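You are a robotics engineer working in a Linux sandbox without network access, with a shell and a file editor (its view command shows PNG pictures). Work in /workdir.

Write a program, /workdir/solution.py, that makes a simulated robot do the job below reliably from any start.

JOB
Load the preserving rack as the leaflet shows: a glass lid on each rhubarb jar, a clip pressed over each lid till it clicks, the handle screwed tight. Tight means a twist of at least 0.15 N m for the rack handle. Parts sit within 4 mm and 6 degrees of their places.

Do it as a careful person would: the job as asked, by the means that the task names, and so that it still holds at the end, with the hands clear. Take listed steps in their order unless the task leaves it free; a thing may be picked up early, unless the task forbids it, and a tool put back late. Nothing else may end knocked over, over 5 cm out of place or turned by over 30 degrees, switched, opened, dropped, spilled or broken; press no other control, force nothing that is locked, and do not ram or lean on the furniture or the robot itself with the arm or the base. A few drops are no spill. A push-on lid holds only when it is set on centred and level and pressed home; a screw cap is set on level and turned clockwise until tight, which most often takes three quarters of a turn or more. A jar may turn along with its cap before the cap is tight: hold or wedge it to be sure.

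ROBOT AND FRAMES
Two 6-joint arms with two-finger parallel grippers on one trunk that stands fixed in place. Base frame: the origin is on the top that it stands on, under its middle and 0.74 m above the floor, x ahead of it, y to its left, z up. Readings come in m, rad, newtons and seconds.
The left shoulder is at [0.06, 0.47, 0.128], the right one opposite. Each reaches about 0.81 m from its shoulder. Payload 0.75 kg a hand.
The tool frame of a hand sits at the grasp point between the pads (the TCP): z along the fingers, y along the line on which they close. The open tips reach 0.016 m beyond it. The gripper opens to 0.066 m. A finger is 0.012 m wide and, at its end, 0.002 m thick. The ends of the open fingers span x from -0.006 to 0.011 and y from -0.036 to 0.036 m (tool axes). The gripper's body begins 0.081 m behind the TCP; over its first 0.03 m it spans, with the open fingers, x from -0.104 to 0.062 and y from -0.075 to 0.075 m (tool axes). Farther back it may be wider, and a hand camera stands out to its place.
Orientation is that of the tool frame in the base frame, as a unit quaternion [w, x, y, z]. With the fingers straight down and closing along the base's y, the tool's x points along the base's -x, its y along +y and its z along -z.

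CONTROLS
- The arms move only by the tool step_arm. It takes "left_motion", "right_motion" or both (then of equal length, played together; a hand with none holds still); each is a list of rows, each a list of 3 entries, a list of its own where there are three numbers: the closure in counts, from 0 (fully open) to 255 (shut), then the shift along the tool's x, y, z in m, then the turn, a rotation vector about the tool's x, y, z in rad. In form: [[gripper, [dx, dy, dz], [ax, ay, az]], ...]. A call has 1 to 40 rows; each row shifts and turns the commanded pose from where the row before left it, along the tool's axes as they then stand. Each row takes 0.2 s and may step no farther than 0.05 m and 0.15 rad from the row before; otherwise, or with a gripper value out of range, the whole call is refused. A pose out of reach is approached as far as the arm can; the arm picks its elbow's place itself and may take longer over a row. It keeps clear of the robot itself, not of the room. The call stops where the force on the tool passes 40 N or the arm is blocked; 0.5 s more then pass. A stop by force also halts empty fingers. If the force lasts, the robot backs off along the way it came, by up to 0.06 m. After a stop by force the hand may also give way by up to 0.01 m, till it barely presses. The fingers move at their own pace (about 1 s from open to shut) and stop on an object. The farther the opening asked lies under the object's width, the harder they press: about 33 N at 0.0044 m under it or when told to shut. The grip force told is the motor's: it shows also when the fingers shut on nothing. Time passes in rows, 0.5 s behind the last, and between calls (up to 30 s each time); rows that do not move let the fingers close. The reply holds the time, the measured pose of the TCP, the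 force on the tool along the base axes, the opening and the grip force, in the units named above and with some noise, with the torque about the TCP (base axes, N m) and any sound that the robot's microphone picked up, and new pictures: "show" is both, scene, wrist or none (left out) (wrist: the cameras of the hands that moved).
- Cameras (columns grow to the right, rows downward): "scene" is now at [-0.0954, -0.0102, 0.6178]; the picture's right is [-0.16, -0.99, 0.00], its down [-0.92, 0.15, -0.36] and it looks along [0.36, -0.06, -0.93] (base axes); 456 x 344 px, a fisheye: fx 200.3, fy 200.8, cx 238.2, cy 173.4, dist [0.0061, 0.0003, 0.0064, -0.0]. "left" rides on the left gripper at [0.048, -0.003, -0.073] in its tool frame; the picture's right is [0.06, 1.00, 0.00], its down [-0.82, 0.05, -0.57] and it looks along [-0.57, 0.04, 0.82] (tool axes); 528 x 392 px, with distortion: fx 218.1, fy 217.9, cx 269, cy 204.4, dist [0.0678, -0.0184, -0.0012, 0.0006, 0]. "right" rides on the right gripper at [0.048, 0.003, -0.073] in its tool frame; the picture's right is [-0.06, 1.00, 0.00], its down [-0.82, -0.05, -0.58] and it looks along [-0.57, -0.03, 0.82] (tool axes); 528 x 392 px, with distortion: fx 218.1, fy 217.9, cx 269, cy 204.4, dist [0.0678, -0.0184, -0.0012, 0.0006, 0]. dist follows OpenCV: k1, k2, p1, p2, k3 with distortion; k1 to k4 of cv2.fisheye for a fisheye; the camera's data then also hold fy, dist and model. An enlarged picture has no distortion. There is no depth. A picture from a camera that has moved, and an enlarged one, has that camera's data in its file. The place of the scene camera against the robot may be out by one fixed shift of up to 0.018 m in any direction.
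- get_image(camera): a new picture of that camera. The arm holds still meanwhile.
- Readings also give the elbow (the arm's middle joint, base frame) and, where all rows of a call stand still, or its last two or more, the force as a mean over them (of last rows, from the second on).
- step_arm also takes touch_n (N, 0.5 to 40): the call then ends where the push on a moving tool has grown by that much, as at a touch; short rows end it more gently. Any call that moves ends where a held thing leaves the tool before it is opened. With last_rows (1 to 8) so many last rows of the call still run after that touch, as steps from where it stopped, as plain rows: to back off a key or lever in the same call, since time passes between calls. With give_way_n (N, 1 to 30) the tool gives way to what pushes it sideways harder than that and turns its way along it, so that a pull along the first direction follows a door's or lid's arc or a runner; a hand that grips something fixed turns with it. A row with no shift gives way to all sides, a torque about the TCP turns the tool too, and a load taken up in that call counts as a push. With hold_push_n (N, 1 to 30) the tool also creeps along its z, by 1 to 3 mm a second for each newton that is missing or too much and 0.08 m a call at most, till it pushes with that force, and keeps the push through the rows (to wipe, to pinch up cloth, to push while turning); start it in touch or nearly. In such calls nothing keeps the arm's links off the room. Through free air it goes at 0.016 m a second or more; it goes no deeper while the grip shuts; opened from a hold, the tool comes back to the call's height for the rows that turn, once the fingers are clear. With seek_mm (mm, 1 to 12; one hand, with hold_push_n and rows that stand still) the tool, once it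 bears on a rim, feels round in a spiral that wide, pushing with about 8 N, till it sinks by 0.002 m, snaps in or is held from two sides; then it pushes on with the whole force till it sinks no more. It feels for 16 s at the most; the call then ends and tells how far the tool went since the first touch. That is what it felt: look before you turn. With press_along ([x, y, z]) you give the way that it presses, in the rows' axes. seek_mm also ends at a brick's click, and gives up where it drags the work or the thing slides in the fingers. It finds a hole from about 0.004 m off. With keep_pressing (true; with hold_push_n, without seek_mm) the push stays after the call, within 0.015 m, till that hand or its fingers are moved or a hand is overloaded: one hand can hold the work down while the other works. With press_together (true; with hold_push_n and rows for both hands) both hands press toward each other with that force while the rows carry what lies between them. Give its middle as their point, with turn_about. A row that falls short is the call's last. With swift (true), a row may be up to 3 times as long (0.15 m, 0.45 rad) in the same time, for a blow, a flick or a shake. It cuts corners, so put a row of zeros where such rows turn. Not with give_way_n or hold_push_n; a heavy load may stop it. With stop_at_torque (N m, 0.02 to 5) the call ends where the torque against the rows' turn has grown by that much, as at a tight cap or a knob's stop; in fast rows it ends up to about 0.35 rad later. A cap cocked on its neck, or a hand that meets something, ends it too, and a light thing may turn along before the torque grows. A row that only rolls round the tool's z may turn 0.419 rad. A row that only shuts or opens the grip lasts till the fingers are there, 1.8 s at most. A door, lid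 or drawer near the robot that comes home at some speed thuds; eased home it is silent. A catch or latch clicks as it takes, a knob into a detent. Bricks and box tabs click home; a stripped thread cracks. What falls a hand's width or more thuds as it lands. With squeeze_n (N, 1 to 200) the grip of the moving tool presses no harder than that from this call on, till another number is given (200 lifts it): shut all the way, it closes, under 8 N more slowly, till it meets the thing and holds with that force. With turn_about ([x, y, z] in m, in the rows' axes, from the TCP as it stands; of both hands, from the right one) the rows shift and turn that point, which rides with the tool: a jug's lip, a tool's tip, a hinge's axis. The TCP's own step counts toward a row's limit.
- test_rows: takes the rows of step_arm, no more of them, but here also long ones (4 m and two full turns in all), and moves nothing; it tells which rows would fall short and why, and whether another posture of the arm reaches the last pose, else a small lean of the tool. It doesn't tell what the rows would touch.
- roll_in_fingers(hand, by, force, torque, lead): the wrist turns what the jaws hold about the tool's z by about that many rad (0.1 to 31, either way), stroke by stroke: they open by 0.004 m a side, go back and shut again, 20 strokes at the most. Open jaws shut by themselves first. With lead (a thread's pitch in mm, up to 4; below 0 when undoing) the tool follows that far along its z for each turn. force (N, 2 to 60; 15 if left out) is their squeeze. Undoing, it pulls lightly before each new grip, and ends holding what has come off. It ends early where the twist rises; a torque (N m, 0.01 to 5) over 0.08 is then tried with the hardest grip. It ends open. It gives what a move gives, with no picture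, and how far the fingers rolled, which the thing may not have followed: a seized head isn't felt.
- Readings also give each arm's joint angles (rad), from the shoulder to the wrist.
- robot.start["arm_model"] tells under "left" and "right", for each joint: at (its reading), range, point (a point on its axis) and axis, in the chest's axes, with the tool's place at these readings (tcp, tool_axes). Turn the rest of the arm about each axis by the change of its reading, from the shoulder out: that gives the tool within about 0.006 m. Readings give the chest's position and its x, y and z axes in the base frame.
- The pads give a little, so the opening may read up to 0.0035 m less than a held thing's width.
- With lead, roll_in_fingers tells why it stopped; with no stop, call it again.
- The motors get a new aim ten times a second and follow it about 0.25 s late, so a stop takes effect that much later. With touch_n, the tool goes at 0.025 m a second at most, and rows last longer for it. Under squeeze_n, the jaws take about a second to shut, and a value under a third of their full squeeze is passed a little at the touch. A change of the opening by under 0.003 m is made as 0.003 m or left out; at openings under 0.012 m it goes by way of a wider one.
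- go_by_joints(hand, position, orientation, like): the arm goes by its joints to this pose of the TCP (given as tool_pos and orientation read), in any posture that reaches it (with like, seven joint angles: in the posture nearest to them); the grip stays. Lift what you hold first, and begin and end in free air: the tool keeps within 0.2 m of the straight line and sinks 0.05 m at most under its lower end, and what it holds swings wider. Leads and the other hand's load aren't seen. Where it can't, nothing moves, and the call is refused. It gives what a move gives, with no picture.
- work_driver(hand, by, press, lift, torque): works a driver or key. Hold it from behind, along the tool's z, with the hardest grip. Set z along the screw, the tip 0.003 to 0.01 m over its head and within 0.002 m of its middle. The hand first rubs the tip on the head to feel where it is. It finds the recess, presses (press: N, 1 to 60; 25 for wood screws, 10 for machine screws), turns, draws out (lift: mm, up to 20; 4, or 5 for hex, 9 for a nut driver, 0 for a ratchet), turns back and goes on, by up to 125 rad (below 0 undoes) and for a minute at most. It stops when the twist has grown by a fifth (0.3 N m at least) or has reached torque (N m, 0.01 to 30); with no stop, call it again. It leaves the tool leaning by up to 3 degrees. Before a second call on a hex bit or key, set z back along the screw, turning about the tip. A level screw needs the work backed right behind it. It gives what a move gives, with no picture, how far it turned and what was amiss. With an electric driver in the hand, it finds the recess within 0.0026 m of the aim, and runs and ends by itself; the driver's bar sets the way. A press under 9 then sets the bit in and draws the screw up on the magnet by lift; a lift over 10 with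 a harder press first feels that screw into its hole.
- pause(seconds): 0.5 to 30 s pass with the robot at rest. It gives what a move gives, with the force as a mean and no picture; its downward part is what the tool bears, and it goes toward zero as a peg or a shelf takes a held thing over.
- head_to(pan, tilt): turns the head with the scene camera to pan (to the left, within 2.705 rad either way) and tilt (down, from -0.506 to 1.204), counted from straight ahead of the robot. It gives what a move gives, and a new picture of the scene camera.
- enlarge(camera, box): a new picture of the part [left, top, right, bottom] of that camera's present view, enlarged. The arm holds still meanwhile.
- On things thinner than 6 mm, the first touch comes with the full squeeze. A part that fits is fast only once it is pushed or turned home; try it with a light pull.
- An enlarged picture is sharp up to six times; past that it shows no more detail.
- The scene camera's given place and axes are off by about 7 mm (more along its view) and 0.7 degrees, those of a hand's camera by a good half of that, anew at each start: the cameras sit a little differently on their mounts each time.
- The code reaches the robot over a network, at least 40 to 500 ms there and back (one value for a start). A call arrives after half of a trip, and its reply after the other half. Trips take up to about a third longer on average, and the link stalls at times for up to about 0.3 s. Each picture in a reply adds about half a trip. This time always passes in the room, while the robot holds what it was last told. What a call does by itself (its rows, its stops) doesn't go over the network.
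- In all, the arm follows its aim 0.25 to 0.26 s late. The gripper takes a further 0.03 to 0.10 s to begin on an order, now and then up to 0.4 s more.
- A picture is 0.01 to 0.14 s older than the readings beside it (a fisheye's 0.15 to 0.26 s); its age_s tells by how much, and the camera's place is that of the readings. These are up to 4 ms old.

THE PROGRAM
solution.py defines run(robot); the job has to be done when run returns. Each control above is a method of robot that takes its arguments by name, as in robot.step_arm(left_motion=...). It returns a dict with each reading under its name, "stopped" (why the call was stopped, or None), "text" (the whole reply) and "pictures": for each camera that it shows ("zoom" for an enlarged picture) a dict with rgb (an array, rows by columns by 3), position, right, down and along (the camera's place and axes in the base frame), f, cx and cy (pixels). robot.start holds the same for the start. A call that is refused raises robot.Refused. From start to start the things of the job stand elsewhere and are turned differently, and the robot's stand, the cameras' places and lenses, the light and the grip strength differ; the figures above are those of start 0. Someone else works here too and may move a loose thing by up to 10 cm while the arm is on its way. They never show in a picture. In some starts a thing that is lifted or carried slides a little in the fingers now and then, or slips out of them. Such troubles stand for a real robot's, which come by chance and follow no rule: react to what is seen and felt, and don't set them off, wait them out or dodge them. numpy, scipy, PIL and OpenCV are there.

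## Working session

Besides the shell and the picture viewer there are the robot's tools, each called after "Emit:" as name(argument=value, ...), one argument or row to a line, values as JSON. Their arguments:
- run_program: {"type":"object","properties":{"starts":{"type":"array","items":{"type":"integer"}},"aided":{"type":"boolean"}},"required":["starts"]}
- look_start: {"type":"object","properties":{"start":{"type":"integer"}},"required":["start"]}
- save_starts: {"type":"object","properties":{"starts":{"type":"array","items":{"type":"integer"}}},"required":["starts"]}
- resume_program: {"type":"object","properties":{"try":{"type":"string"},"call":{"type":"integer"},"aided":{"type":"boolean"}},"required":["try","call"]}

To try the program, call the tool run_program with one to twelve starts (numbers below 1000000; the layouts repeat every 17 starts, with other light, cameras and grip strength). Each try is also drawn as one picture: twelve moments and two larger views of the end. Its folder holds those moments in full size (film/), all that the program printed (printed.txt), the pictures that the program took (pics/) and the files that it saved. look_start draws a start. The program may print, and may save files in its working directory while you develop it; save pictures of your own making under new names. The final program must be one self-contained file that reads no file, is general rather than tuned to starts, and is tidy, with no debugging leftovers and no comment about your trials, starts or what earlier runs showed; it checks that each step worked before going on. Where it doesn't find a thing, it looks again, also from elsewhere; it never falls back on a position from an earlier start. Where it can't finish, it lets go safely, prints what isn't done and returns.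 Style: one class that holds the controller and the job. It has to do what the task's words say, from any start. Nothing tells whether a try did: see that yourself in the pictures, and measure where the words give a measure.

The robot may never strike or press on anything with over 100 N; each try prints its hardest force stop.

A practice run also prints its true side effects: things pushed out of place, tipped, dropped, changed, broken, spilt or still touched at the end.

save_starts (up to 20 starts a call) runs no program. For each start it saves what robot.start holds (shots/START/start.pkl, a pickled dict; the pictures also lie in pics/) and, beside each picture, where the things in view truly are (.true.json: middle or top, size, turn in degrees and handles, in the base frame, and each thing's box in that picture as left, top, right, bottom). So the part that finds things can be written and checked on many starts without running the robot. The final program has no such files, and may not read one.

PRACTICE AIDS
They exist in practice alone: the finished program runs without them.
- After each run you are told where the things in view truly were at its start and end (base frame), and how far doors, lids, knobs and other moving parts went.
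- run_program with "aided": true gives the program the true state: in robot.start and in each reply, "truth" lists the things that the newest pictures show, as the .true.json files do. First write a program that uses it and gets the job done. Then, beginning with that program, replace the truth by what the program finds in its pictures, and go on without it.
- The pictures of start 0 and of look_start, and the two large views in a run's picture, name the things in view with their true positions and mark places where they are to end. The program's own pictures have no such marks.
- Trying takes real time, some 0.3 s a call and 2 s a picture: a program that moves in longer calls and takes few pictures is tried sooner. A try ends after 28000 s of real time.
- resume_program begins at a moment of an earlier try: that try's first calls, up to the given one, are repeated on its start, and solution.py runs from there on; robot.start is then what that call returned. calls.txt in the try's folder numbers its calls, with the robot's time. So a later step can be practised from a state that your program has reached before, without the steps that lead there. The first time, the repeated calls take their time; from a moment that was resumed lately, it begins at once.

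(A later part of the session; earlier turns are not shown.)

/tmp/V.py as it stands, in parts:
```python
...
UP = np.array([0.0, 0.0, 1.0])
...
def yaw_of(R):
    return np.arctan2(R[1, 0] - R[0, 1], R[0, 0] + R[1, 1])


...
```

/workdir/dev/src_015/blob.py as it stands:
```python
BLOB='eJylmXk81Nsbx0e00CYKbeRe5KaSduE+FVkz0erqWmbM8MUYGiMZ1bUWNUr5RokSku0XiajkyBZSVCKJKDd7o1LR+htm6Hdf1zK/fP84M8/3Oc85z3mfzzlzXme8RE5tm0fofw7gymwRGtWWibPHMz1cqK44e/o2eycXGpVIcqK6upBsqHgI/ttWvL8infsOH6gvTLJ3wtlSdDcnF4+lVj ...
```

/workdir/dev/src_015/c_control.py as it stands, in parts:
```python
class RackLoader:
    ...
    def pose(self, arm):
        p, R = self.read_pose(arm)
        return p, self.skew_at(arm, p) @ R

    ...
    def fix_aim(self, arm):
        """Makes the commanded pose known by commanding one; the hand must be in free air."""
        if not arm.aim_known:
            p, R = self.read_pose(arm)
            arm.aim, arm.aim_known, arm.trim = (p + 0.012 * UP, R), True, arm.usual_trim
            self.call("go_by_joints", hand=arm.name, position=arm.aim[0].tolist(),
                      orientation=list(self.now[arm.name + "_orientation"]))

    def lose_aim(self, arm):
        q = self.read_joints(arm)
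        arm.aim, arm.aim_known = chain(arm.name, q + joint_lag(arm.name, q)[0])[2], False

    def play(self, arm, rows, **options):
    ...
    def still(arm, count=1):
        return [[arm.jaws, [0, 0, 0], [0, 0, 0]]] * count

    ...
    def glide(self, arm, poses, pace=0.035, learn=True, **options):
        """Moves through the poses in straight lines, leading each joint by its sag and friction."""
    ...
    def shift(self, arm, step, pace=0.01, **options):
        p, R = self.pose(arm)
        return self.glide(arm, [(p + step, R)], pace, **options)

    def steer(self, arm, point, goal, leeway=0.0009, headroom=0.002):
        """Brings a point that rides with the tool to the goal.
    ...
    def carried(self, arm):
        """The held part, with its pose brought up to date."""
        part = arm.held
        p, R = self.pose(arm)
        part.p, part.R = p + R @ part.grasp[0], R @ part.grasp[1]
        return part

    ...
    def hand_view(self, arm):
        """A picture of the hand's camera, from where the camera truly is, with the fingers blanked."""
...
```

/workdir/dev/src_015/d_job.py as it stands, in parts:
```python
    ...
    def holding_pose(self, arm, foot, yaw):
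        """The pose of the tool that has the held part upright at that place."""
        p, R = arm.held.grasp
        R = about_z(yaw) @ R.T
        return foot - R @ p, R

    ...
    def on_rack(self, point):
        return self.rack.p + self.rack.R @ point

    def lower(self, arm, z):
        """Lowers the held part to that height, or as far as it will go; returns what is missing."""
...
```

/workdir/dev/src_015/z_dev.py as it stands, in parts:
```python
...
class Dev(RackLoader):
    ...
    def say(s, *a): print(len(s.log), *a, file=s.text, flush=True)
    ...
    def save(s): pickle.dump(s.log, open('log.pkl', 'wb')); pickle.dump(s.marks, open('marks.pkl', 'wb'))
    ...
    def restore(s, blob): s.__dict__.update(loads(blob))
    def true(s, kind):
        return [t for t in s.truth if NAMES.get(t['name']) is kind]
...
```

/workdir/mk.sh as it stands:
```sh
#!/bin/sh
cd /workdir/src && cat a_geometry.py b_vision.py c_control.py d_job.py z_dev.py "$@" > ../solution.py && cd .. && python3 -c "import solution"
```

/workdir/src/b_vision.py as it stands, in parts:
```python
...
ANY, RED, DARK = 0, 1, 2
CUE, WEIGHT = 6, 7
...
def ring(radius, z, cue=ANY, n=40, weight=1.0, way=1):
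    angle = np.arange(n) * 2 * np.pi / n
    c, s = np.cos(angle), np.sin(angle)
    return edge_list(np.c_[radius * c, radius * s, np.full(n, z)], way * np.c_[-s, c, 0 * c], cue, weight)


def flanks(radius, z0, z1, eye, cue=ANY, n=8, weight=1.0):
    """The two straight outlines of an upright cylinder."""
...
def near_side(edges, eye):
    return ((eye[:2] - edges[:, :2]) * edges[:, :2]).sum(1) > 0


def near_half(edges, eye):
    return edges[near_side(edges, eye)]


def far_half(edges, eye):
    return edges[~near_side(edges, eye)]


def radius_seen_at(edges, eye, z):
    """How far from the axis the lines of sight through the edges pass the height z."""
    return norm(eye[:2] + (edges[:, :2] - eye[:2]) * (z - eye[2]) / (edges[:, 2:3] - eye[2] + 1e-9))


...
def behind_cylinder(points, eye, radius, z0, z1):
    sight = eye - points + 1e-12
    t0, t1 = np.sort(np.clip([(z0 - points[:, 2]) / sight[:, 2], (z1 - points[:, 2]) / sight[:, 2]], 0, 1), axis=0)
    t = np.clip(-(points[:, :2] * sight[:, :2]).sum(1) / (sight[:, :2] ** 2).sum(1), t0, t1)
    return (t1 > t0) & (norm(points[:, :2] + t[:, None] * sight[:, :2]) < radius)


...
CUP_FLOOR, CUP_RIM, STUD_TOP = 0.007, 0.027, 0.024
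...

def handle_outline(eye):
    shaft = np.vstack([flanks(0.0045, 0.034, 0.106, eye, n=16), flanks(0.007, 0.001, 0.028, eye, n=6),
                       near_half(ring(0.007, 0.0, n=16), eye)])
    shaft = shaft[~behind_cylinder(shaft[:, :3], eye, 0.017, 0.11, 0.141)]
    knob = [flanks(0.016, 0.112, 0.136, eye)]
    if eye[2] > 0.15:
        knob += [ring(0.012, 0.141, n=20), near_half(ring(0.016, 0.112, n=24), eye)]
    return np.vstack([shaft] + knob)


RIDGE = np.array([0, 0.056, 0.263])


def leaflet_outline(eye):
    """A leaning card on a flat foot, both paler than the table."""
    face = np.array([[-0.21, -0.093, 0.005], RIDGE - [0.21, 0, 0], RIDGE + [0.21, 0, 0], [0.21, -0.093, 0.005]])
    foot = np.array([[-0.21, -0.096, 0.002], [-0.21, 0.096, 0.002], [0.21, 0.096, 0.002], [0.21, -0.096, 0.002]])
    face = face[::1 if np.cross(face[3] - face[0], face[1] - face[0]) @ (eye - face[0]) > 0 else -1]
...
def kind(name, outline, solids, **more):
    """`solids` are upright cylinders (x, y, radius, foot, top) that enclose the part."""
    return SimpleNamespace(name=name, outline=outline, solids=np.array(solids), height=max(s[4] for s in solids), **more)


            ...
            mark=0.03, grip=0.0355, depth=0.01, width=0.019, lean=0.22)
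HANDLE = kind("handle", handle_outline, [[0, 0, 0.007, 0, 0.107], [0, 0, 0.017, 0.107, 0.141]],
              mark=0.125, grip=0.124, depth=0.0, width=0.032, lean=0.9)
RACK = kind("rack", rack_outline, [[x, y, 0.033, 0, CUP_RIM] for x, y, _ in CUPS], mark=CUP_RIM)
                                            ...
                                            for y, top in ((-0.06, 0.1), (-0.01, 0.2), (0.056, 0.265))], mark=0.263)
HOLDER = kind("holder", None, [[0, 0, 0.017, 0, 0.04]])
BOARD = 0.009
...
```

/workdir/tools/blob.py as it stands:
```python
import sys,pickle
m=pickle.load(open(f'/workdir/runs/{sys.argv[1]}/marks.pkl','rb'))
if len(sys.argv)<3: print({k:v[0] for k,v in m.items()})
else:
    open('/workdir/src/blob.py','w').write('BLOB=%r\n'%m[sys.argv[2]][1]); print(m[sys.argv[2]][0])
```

View /tmp/m.png

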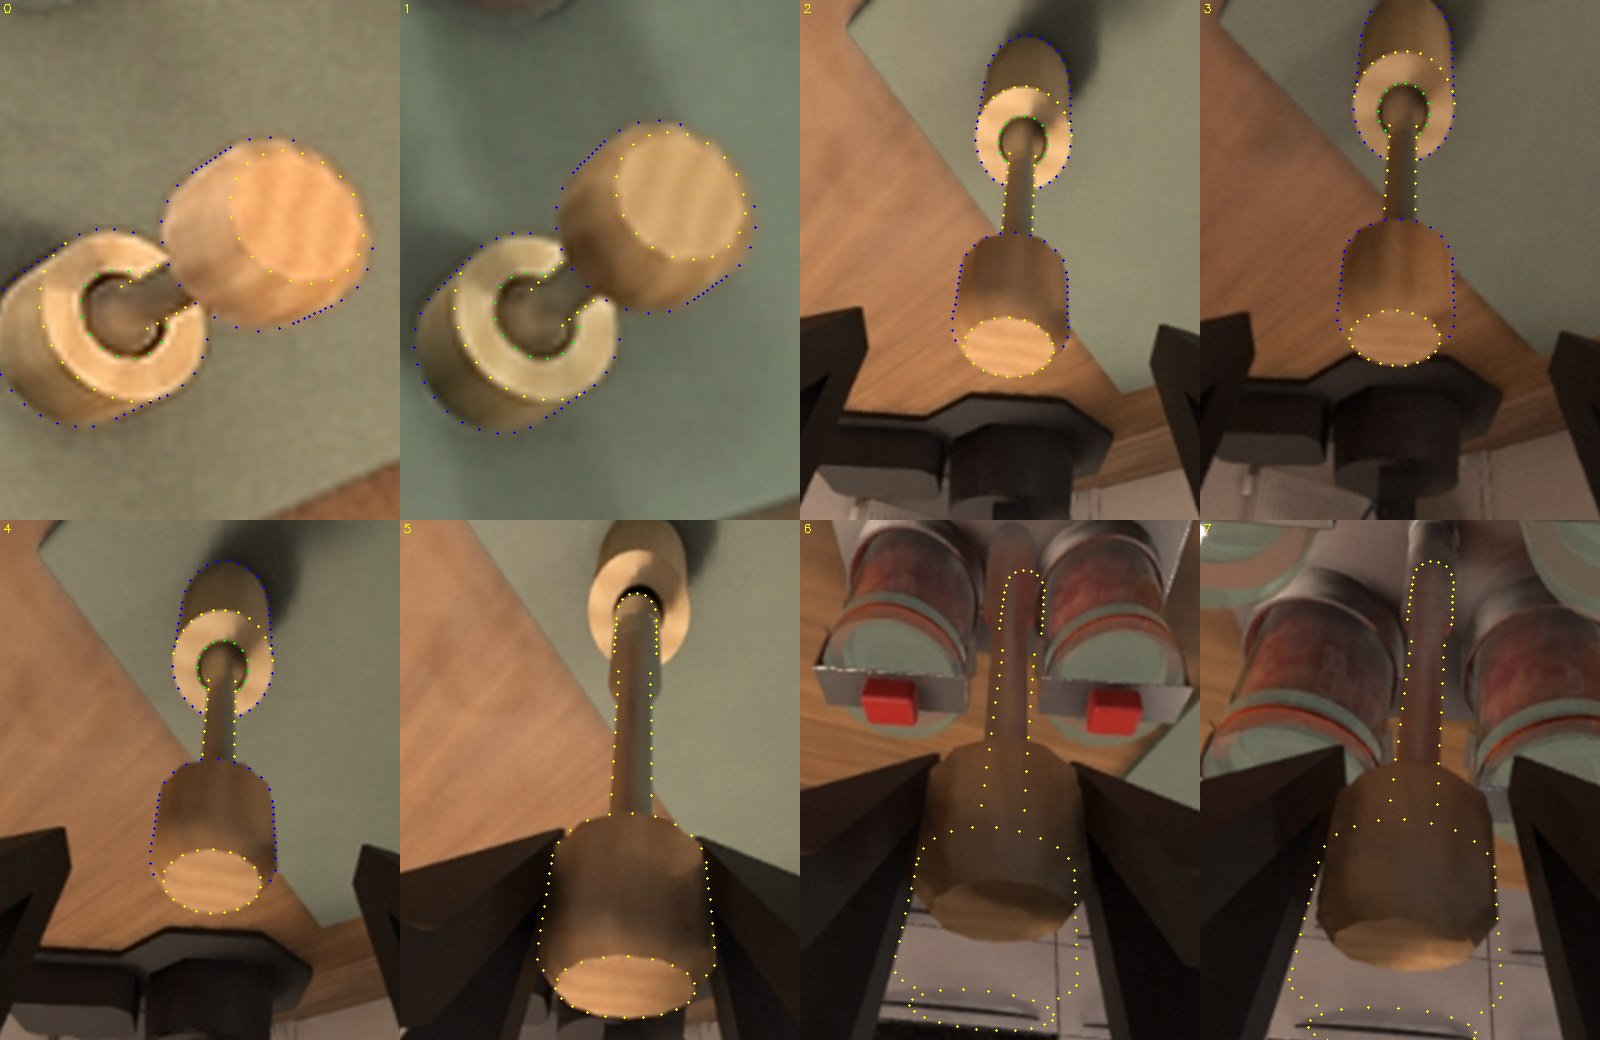

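```bash
cd /workdir && python3 - <<'E'
s=open('src/b_vision.py').read()
a=s.index('def handle_outline'); b=s.index('RIDGE = ')
s=s[:a]+'''def handle_outline(eye):
    shaft = np.vstack([flanks(0.0047, 0.036, 0.106, eye, n=12), flanks(0.0078, 0.001, 0.028, eye, n=6),
                       near_half(ring(0.0075, 0.0, n=16), eye)])
    shoulder = far_half(ring(0.0157, 0.1354, n=24), eye)
    return np.vstack([shaft[~behind_cylinder(shaft[:, :3], eye, 0.0165, 0.114, 0.141)],
                      flanks(0.0157, 0.1144, 0.1354, eye), near_half(ring(0.0157, 0.1144, n=24), eye),
                      ring(0.0118, 0.141, n=20), shoulder[radius_seen_at(shoulder, eye, 0.141) > 0.0133]])


def holder_outline(eye):
    top = ring(0.018, 0.04, RED, n=28)
    top[near_side(top, eye), CUE:] = ANY, 0.4
    return np.vstack([top, ring(0.0093, 0.04, DARK, n=16), flanks(0.018, 0.002, 0.038, eye, RED, n=6),
                      near_half(ring(0.018, 0, RED, n=28), eye)])


'''+s[b:]
s=s.replace('HOLDER = kind("holder", None, [[0, 0, 0.017, 0, 0.04]])','HOLDER = kind("holder", holder_outline, [[0, 0, 0.018, 0, 0.04]], mark=0.04)')
s=s.replace('[[0, 0, 0.007, 0, 0.107], [0, 0, 0.017, 0.107, 0.141]]','[[0, 0, 0.006, 0, 0.107], [0, 0, 0.017, 0.107, 0.141]]')
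open('src/b_vision.py','w').write(s)
E
python3 tools/blob.py 016_start3 over
cat > src/t3.py <<'E'
def run(robot):
    s = Dev(robot); s.restore(BLOB); a = s.left; h = a.held
    seat = lambda: s.on_rack(UP * STUD_TOP)
    def tell(what):
        s.hand_view(a); t = s.true(HANDLE)[0]; r = s.true(RACK)[0]
        s.say(what, 'mine', (s.carried(a).p - seat()) * 1e3, 'true', (np.array(t['centre']) - r['centre'])[:2] * 1e3, 'foot', t['foot_top_z'][0], 'tilt', t['tilt'], 'rack', r['centre'][:2], s.now['left_ft_force'])
    try:
        yaw = yaw_of(s.carried(a).R); base = np.array([0, -0.0025, 0])
        for off, seek in (((0, 0), 1), ((5, 0), 1), ((0, 5), 0), ((-5, 0), 1), ((0, -5), 0), ((0, 8), 1)):
            goal = seat() + base + np.r_[off, 0] / 1000
            s.fix_aim(a); s.glide(a, [s.holding_pose(a, goal + UP * 0.012, yaw)], 0.006); s.steer(a, h.grasp[0], goal + UP * 0.004); tell('over %s' % (off,))
            s.lower(a, seat()[2] - 0.005); tell('low')
            if seek:
                r = s.play(a, s.still(a, 6), hold_push_n=8, seek_mm=6, press_along=(s.pose(a)[1].T @ -UP).tolist()); s.lose_aim(a); tell('seek')
            s.shift(a, UP * 0.015, 0.005); tell('up')
    finally: s.save()
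E
./mk.sh blob.py t3.py
```

```text
33
```

Emit:
resume_program(
  try="016_start3",
  call=534,
  aided=true,
)

```text
start 3: the program ran to its end; ended at 863 s after 80 calls; force stops 0; side effects: rack handle is still touched; picture: runs/021_start3/film.png
truly, at the start (base frame, m): preserving rack middle [0.374, 0.111, 0.014], turned 60.0 degrees; rhubarb jar middle [0.159, -0.107, 0.047], turned 48.0 degrees; glass lid middle [0.582, 0.156, 0.018], turned 39.0 degrees; rhubarb jar middle [0.249, -0.06, 0.047], turned 16.0 degrees; glass lid middle [0.647, 0.222, 0.018], turned 39.0 degrees; rhubarb jar middle [0.207, -0.214, 0.047], turned 61.0 degrees; glass lid middle [0.522, 0.23, 0.018], turned 39.0 degrees; rhubarb jar middle [0.302, -0.157, 0.047], turned 28.0 degrees; glass lid middle [0.587, 0.296, 0.018], turned 39.0 degrees; spring clip middle [0.746, 0.263, 0.029], turned 43.0 degrees; spring clip middle [0.707, 0.311, 0.029], turned 34.0 degrees; spring clip middle [0.668, 0.36, 0.029], turned 41.0 degrees; spring clip middle [0.629, 0.408, 0.029], turned 36.0 degrees; rack handle middle [0.052, -0.129, 0.08], turned 36.0 degrees; preserving rack leaflet middle [0.257, 0.342, 0.133], turned 37.0 degrees; lid board middle [0.606, 0.285, 0.005], turned 39.0 degrees
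truly, at the end (base frame, m): preserving rack middle [0.375, 0.11, 0.014], turned 60.0 degrees; rhubarb jar middle [0.436, 0.128, 0.045], turned 88.0 degrees; glass lid middle [0.436, 0.128, 0.085], turned 29.0 degrees; rhubarb jar middle [0.358, 0.171, 0.045], turned 34.0 degrees; glass lid middle [0.358, 0.172, 0.085], turned 17.0 degrees; rhubarb jar middle [0.391, 0.05, 0.045], turned 86.0 degrees; glass lid middle [0.391, 0.051, 0.085], turned 8.0 degrees; rhubarb jar middle [0.313, 0.094, 0.045], turned 57.0 degrees; glass lid middle [0.313, 0.094, 0.085], turned -1.0 degrees; spring clip middle [0.358, 0.171, 0.088], turned 57.0 degrees; spring clip middle [0.436, 0.128, 0.088], turned 58.0 degrees; spring clip middle [0.313, 0.094, 0.088], turned 58.0 degrees; spring clip middle [0.391, 0.05, 0.088], turned 59.0 degrees; rack handle middle [0.374, 0.123, 0.082], turned 104.0 degrees; lid board middle [0.621, 0.29, 0.005], turned 39.0 degrees; jar board middle [0.186, -0.143, 0.025], turned 36.0 degrees
```

```bash
cd /workdir && grep -v -E "stops so far|glide" runs/021_start3/notes.txt | cut -c1-300; cat runs/021_start3/printed.txt
```

```text
8 over (0, 0) mine [ 1.5 -4.   4.4] true [ 2. -3.] foot 0.028 tilt 0 rack [0.375, 0.11] [-6.1, 7.4, -2.8]
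11 low mine [ 7.3 -7.6  1.3] true [ 4. -4.] foot 0.024 tilt 1 rack [0.375, 0.11] [6.8, -6.9, 15.4]
12 TEXT the left tool went since the first touch: [0.0009, -0.0058, -0.0084]
13 seek mine [  9.7 -13.3  -7. ] true [ 4. -7.] foot 0.024 tilt 4 rack [0.375, 0.11] [-2.5, 7.8, 8.8]
15 up mine [-6.  -8.9 -5.8] true [-3. -5.] foot 0.025 tilt 3 rack [0.375, 0.11] [-7.7, 9.5, -4.6]
19 over (5, 0) mine [ 4.8 -1.8  2.2] true [7. 3.] foot 0.032 tilt 3 rack [0.375, 0.11] [-2.1, 2.8, 0.5]
22 low mine [ 4.6 -2.  -5.9] true [6. 3.] foot 0.024 tilt 3 rack [0.375, 0.11] [1.9, -2.1, 3.8]
23 STOPPED stopped in row 6 (left hand): it sank and bears again, or is held from two sides; the commanded pose is now the measured one
23 TEXT the left tool went since the first touch: [0.0067, 0.0074, -0.0132]
23 TEXT stopped in row 6 (left hand): it sank and bears again, or is held from two sides; the commanded pose is now the measured one
24 seek mine [ 16.    3.2 -29.4] true [14. 11.] foot 0.006 tilt 4 rack [0.375, 0.11] [-0.6, 1.4, 0.5]
26 up mine [ 14.    4.4 -18.6] true [13. 12.] foot 0.017 tilt 4 rack [0.375, 0.11] [-0.3, -0.1, -8.0]
34 over (0, 5) mine [-0.5  2.5  4.2] true [1. 9.] foot 0.04 tilt 5 rack [0.375, 0.11] [-1.0, 0.2, -4.6]
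37 low mine [-1.2  2.7 -5.7] true [ 0. 10.] foot 0.03 tilt 5 rack [0.375, 0.11] [1.2, -3.0, 4.5]
39 up mine [-1.6  3.9  7.4] true [ 0. 10.] foot 0.043 tilt 5 rack [0.375, 0.11] [0.8, 0.6, -8.1]
47 over (-5, 0) mine [-4.  -3.3  5.1] true [-3.  4.] foot 0.041 tilt 4 rack [0.375, 0.11] [0.0, 0.9, 0.4]
50 low mine [-3.8 -2.9 -5. ] true [-4.  5.] foot 0.03 tilt 4 rack [0.375, 0.11] [1.6, -1.9, 4.2]
51 TEXT the left tool went since the first touch: [0.0058, -0.0018, -0.0062]
52 seek mine [  6.5  -8.  -18.1] true [0. 3.] foot 0.023 tilt 7 rack [0.375, 0.11] [-1.8, 2.6, 12.6]
54 up mine [  1.   -2.8 -12.6] true [-2.  5.] foot 0.029 tilt 8 rack [0.375, 0.11] [-5.3, 6.9, -6.1]
63 over (0, -5) mine [-0.7 -7.5  2.2] true [-2. -1.] foot 0.044 tilt 8 rack [0.375, 0.11] [3.8, -6.5, 2.2]
66 low mine [-1.1 -8.2 -5.5] true [-3. -1.] foot 0.036 tilt 8 rack [0.375, 0.11] [1.8, -1.4, 5.7]
68 up mine [-1.6 -7.4  8.6] true [-3. -1.] foot 0.05 tilt 8 rack [0.375, 0.11] [-0.7, 0.1, -8.7]
73 over (0, 8) mine [0.1 5.8 2.8] true [-2. 14.] foot 0.044 tilt 7 rack [0.375, 0.11] [0.4, -1.7, 1.8]
76 low mine [ 1.7  4.2 -5.5] true [-1. 13.] foot 0.036 tilt 7 rack [0.375, 0.11] [0.3, -2.0, 3.8]
77 TEXT the left tool went since the first touch: [0.0046, -0.0014, -0.0059]
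78 seek mine [ 10.5   0.3 -42.2] true [ 1. 11.] foot 0.004 tilt 10 rack [0.375, 0.11] [-3.4, 1.8, 10.7]
80 up mine [  5.3   4.6 -38.4] true [-1. 13.] foot 0.008 tilt 11 rack [0.375, 0.11] [-5.7, 5.7, -5.6]
```

```bash
cd /workdir; ls; ls src tools; wc -l src/*.py; cat mk.sh; cat src/a_geometry.py
```

```text
dev
mk.sh
pics
runs
shots
solution.py
src
start0
tools
view
src:
a_geometry.py
b_vision.py
blob.py
c_control.py
d_job.py
t1.py
t2.py
t3.py
t4.py
z_dev.py

tools:
arm.py
blob.py
cam.py
fake.py
fit.py
jl.py
kin.py
mont.py
plot.py
runs.py
  145 src/a_geometry.py
  354 src/b_vision.py
    1 src/blob.py
  261 src/c_control.py
  134 src/d_job.py
   35 src/t1.py
   50 src/t2.py
   16 src/t3.py
   39 src/t4.py
   63 src/z_dev.py
 1098 total
#!/bin/sh
cd /workdir/src && cat a_geometry.py b_vision.py c_control.py d_job.py z_dev.py "$@" > ../solution.py && cd .. && python3 -c "import solution"
"""Loads the preserving rack: four jars, a glass lid and a spring clip on each, and the screwed handle.

Parts are found by fitting edge models to the pictures.  The arms are soft and their readings are
skewed, so every grasp and every placing is steered by the hand's own camera.
"""
from types import SimpleNamespace

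import cv2
import numpy as np
from scipy.spatial.transform import Rotation

UP = np.array([0.0, 0.0, 1.0])
FLAT = np.array([1.0, 1.0, 0.0])
OPEN, SHUT = 0, 255
FULL_OPENING = 0.066


# ---------------------------------------------------------------- geometry

def unit(v):
    return v / (np.linalg.norm(v, axis=-1, keepdims=True) + 1e-12)


def norm(v):
    return np.linalg.norm(v, axis=-1)


def turn(vector):
    return Rotation.from_rotvec(vector).as_matrix()


def turn_of(matrix):
    return Rotation.from_matrix(matrix).as_rotvec()


def about_y(angle):
    c, s = np.cos(angle), np.sin(angle)
    return np.array([[c, 0, s], [0, 1, 0], [-s, 0, c]])


def about_z(angle):
    c, s = np.cos(angle), np.sin(angle)
    return np.array([[c, -s, 0], [s, c, 0], [0, 0, 1]])


def wrap(angle, period=2 * np.pi):
    return (angle + period / 2) % period - period / 2


def yaw_of(R):
    return np.arctan2(R[1, 0] - R[0, 1], R[0, 0] + R[1, 1])


def tilt_of(R):
    return np.arccos(np.clip(R[2, 2], -1, 1))


def hand_axes(heading, lean=0.0):
    """Fingers down, leaning by `lean` toward `heading`, with the camera on the side behind."""
    return about_z(heading) @ about_y(np.pi - lean)


def between(start, end, step, angle_step):
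    """Poses from just after `start` up to `end`, no farther apart than the given steps."""
    (p0, R0), (p1, R1) = start, end
    spin = turn_of(R0.T @ R1)
    count = max(1, int(np.ceil(max(norm(p1 - p0) / step, norm(spin) / angle_step))))
    return [(p0 + (p1 - p0) * i / count, R0 @ turn(spin * i / count)) for i in range(1, count + 1)]


# ---------------------------------------------------------------- the arms

SHOULDER = {"left": np.array([0.06, 0.47, 0.128]), "right": np.array([0.06, -0.47, 0.128])}
UPPER_ARM, FOREARM, HAND = np.array([0.05955, 0.0, 0.3]), 0.3, 0.1997
WRIST_REACH = 0.583
JOINT_RANGE = np.array([[-3.0, -1.75, 0.1, -2.3, 0.22, -2.9], [3.0, 1.18, 2.75, 2.3, 2.05, 2.9]])


def bearing(hand, p):
    return np.arctan2(p[1] - SHOULDER[hand][1], p[0] - SHOULDER[hand][0])


def chain(hand, q):
    """Place and axis of each joint, and the pose of the tool."""
    R = about_z(q[0])
    axes = [UP, R[:, 1], R[:, 1]]
    R = R @ about_y(q[1])
    elbow = SHOULDER[hand] + R @ UPPER_ARM
    R = R @ about_y(q[2])
    wrist = elbow + R[:, 2] * FOREARM
    R = R @ about_z(q[3])
    axes += [R[:, 2], R[:, 1]]
    R = R @ about_y(q[4]) @ about_z(q[5])
    places = [SHOULDER[hand], SHOULDER[hand], elbow, wrist, wrist, wrist]
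    return np.array(places), np.array(axes + [R[:, 2]]), (wrist + R[:, 2] * HAND, R)


def joints_for(hand, p, R, near=None):
    wrist = p - R[:, 2] * HAND - SHOULDER[hand]
    upper, kink = norm(UPPER_ARM), np.arctan2(UPPER_ARM[0], UPPER_ARM[2])
    bend = np.arccos(np.clip((wrist @ wrist - upper ** 2 - FOREARM ** 2) / (2 * upper * FOREARM), -1, 0.99))
    rise = np.arctan2(norm(wrist[:2]), wrist[2]) - np.arctan2(FOREARM * np.sin(bend), upper + FOREARM * np.cos(bend))
    waist = np.arctan2(wrist[1], wrist[0])
    M = (about_z(waist) @ about_y(rise + bend)).T @ R
    q = np.array([waist, rise - kink, bend + kink, np.arctan2(M[1, 2], M[0, 2]),
                  np.arccos(np.clip(M[2, 2], -1, 1)), np.arctan2(M[2, 1], -M[2, 0])])
    if near is None:
        return q
    flipped = q * [1, 1, 1, 1, -1, 1] + [0, 0, 0, np.pi, 0, np.pi]
    return min((near + wrap(option - near) for option in (q, flipped)), key=lambda option: np.abs(option - near).sum())


def in_reach(hand, p, R):
    q = joints_for(hand, p, R)
    stretch = norm(p - R[:, 2] * HAND - SHOULDER[hand])
    return stretch < WRIST_REACH and np.all(q > JOINT_RANGE[0]) and np.all(q < JOINT_RANGE[1])


def joint_lag(hand, q):
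    """How far each soft joint sags under the arm's weight, and how far friction makes it trail."""
    places, axes, (tool, _) = chain(hand, q)

    def lever(point, joint):
        return axes[joint] @ np.cross(UP, point - places[joint])

    elbow, wrist = places[2], places[3]
    shoulder_load = (0.9 * lever(elbow, 1) + lever(wrist, 1) + 0.5 * lever(tool, 1)) / 2.4
    elbow_load = (lever(wrist, 2) + 0.5 * lever(tool, 2)) / 1.5
    sag = -np.array([0, 60 * shoulder_load, 22 * elbow_load, 40 * lever(tool, 3), 30 * lever(tool, 4), 0])
    play = np.array([2.5, 8 + 31 * abs(shoulder_load), 7, 2, 3.5, 2.5])
    return sag / 1000, play / 1000


def gripper_points(opening):
    """Points on the outside of the gripper, in tool axes."""
    points = []
    for side in (-1, 1):
        for back in np.linspace(0, 0.09, 7):
            y = side * (opening / 2 + 0.002 + 0.4 * back)
            points += [[0.008 + 0.2 * back, y, 0.016 - back], [-0.004 - 0.35 * back, y, 0.016 - back]]
        points.append([0.062, side * 0.018, -0.066])
    points += [[x, y, z] for x in (-0.104, -0.05, 0.0, 0.062) for y in np.linspace(-0.075, 0.075, 5)
               for z in (-0.081, -0.12)]
    return np.array(points)
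```

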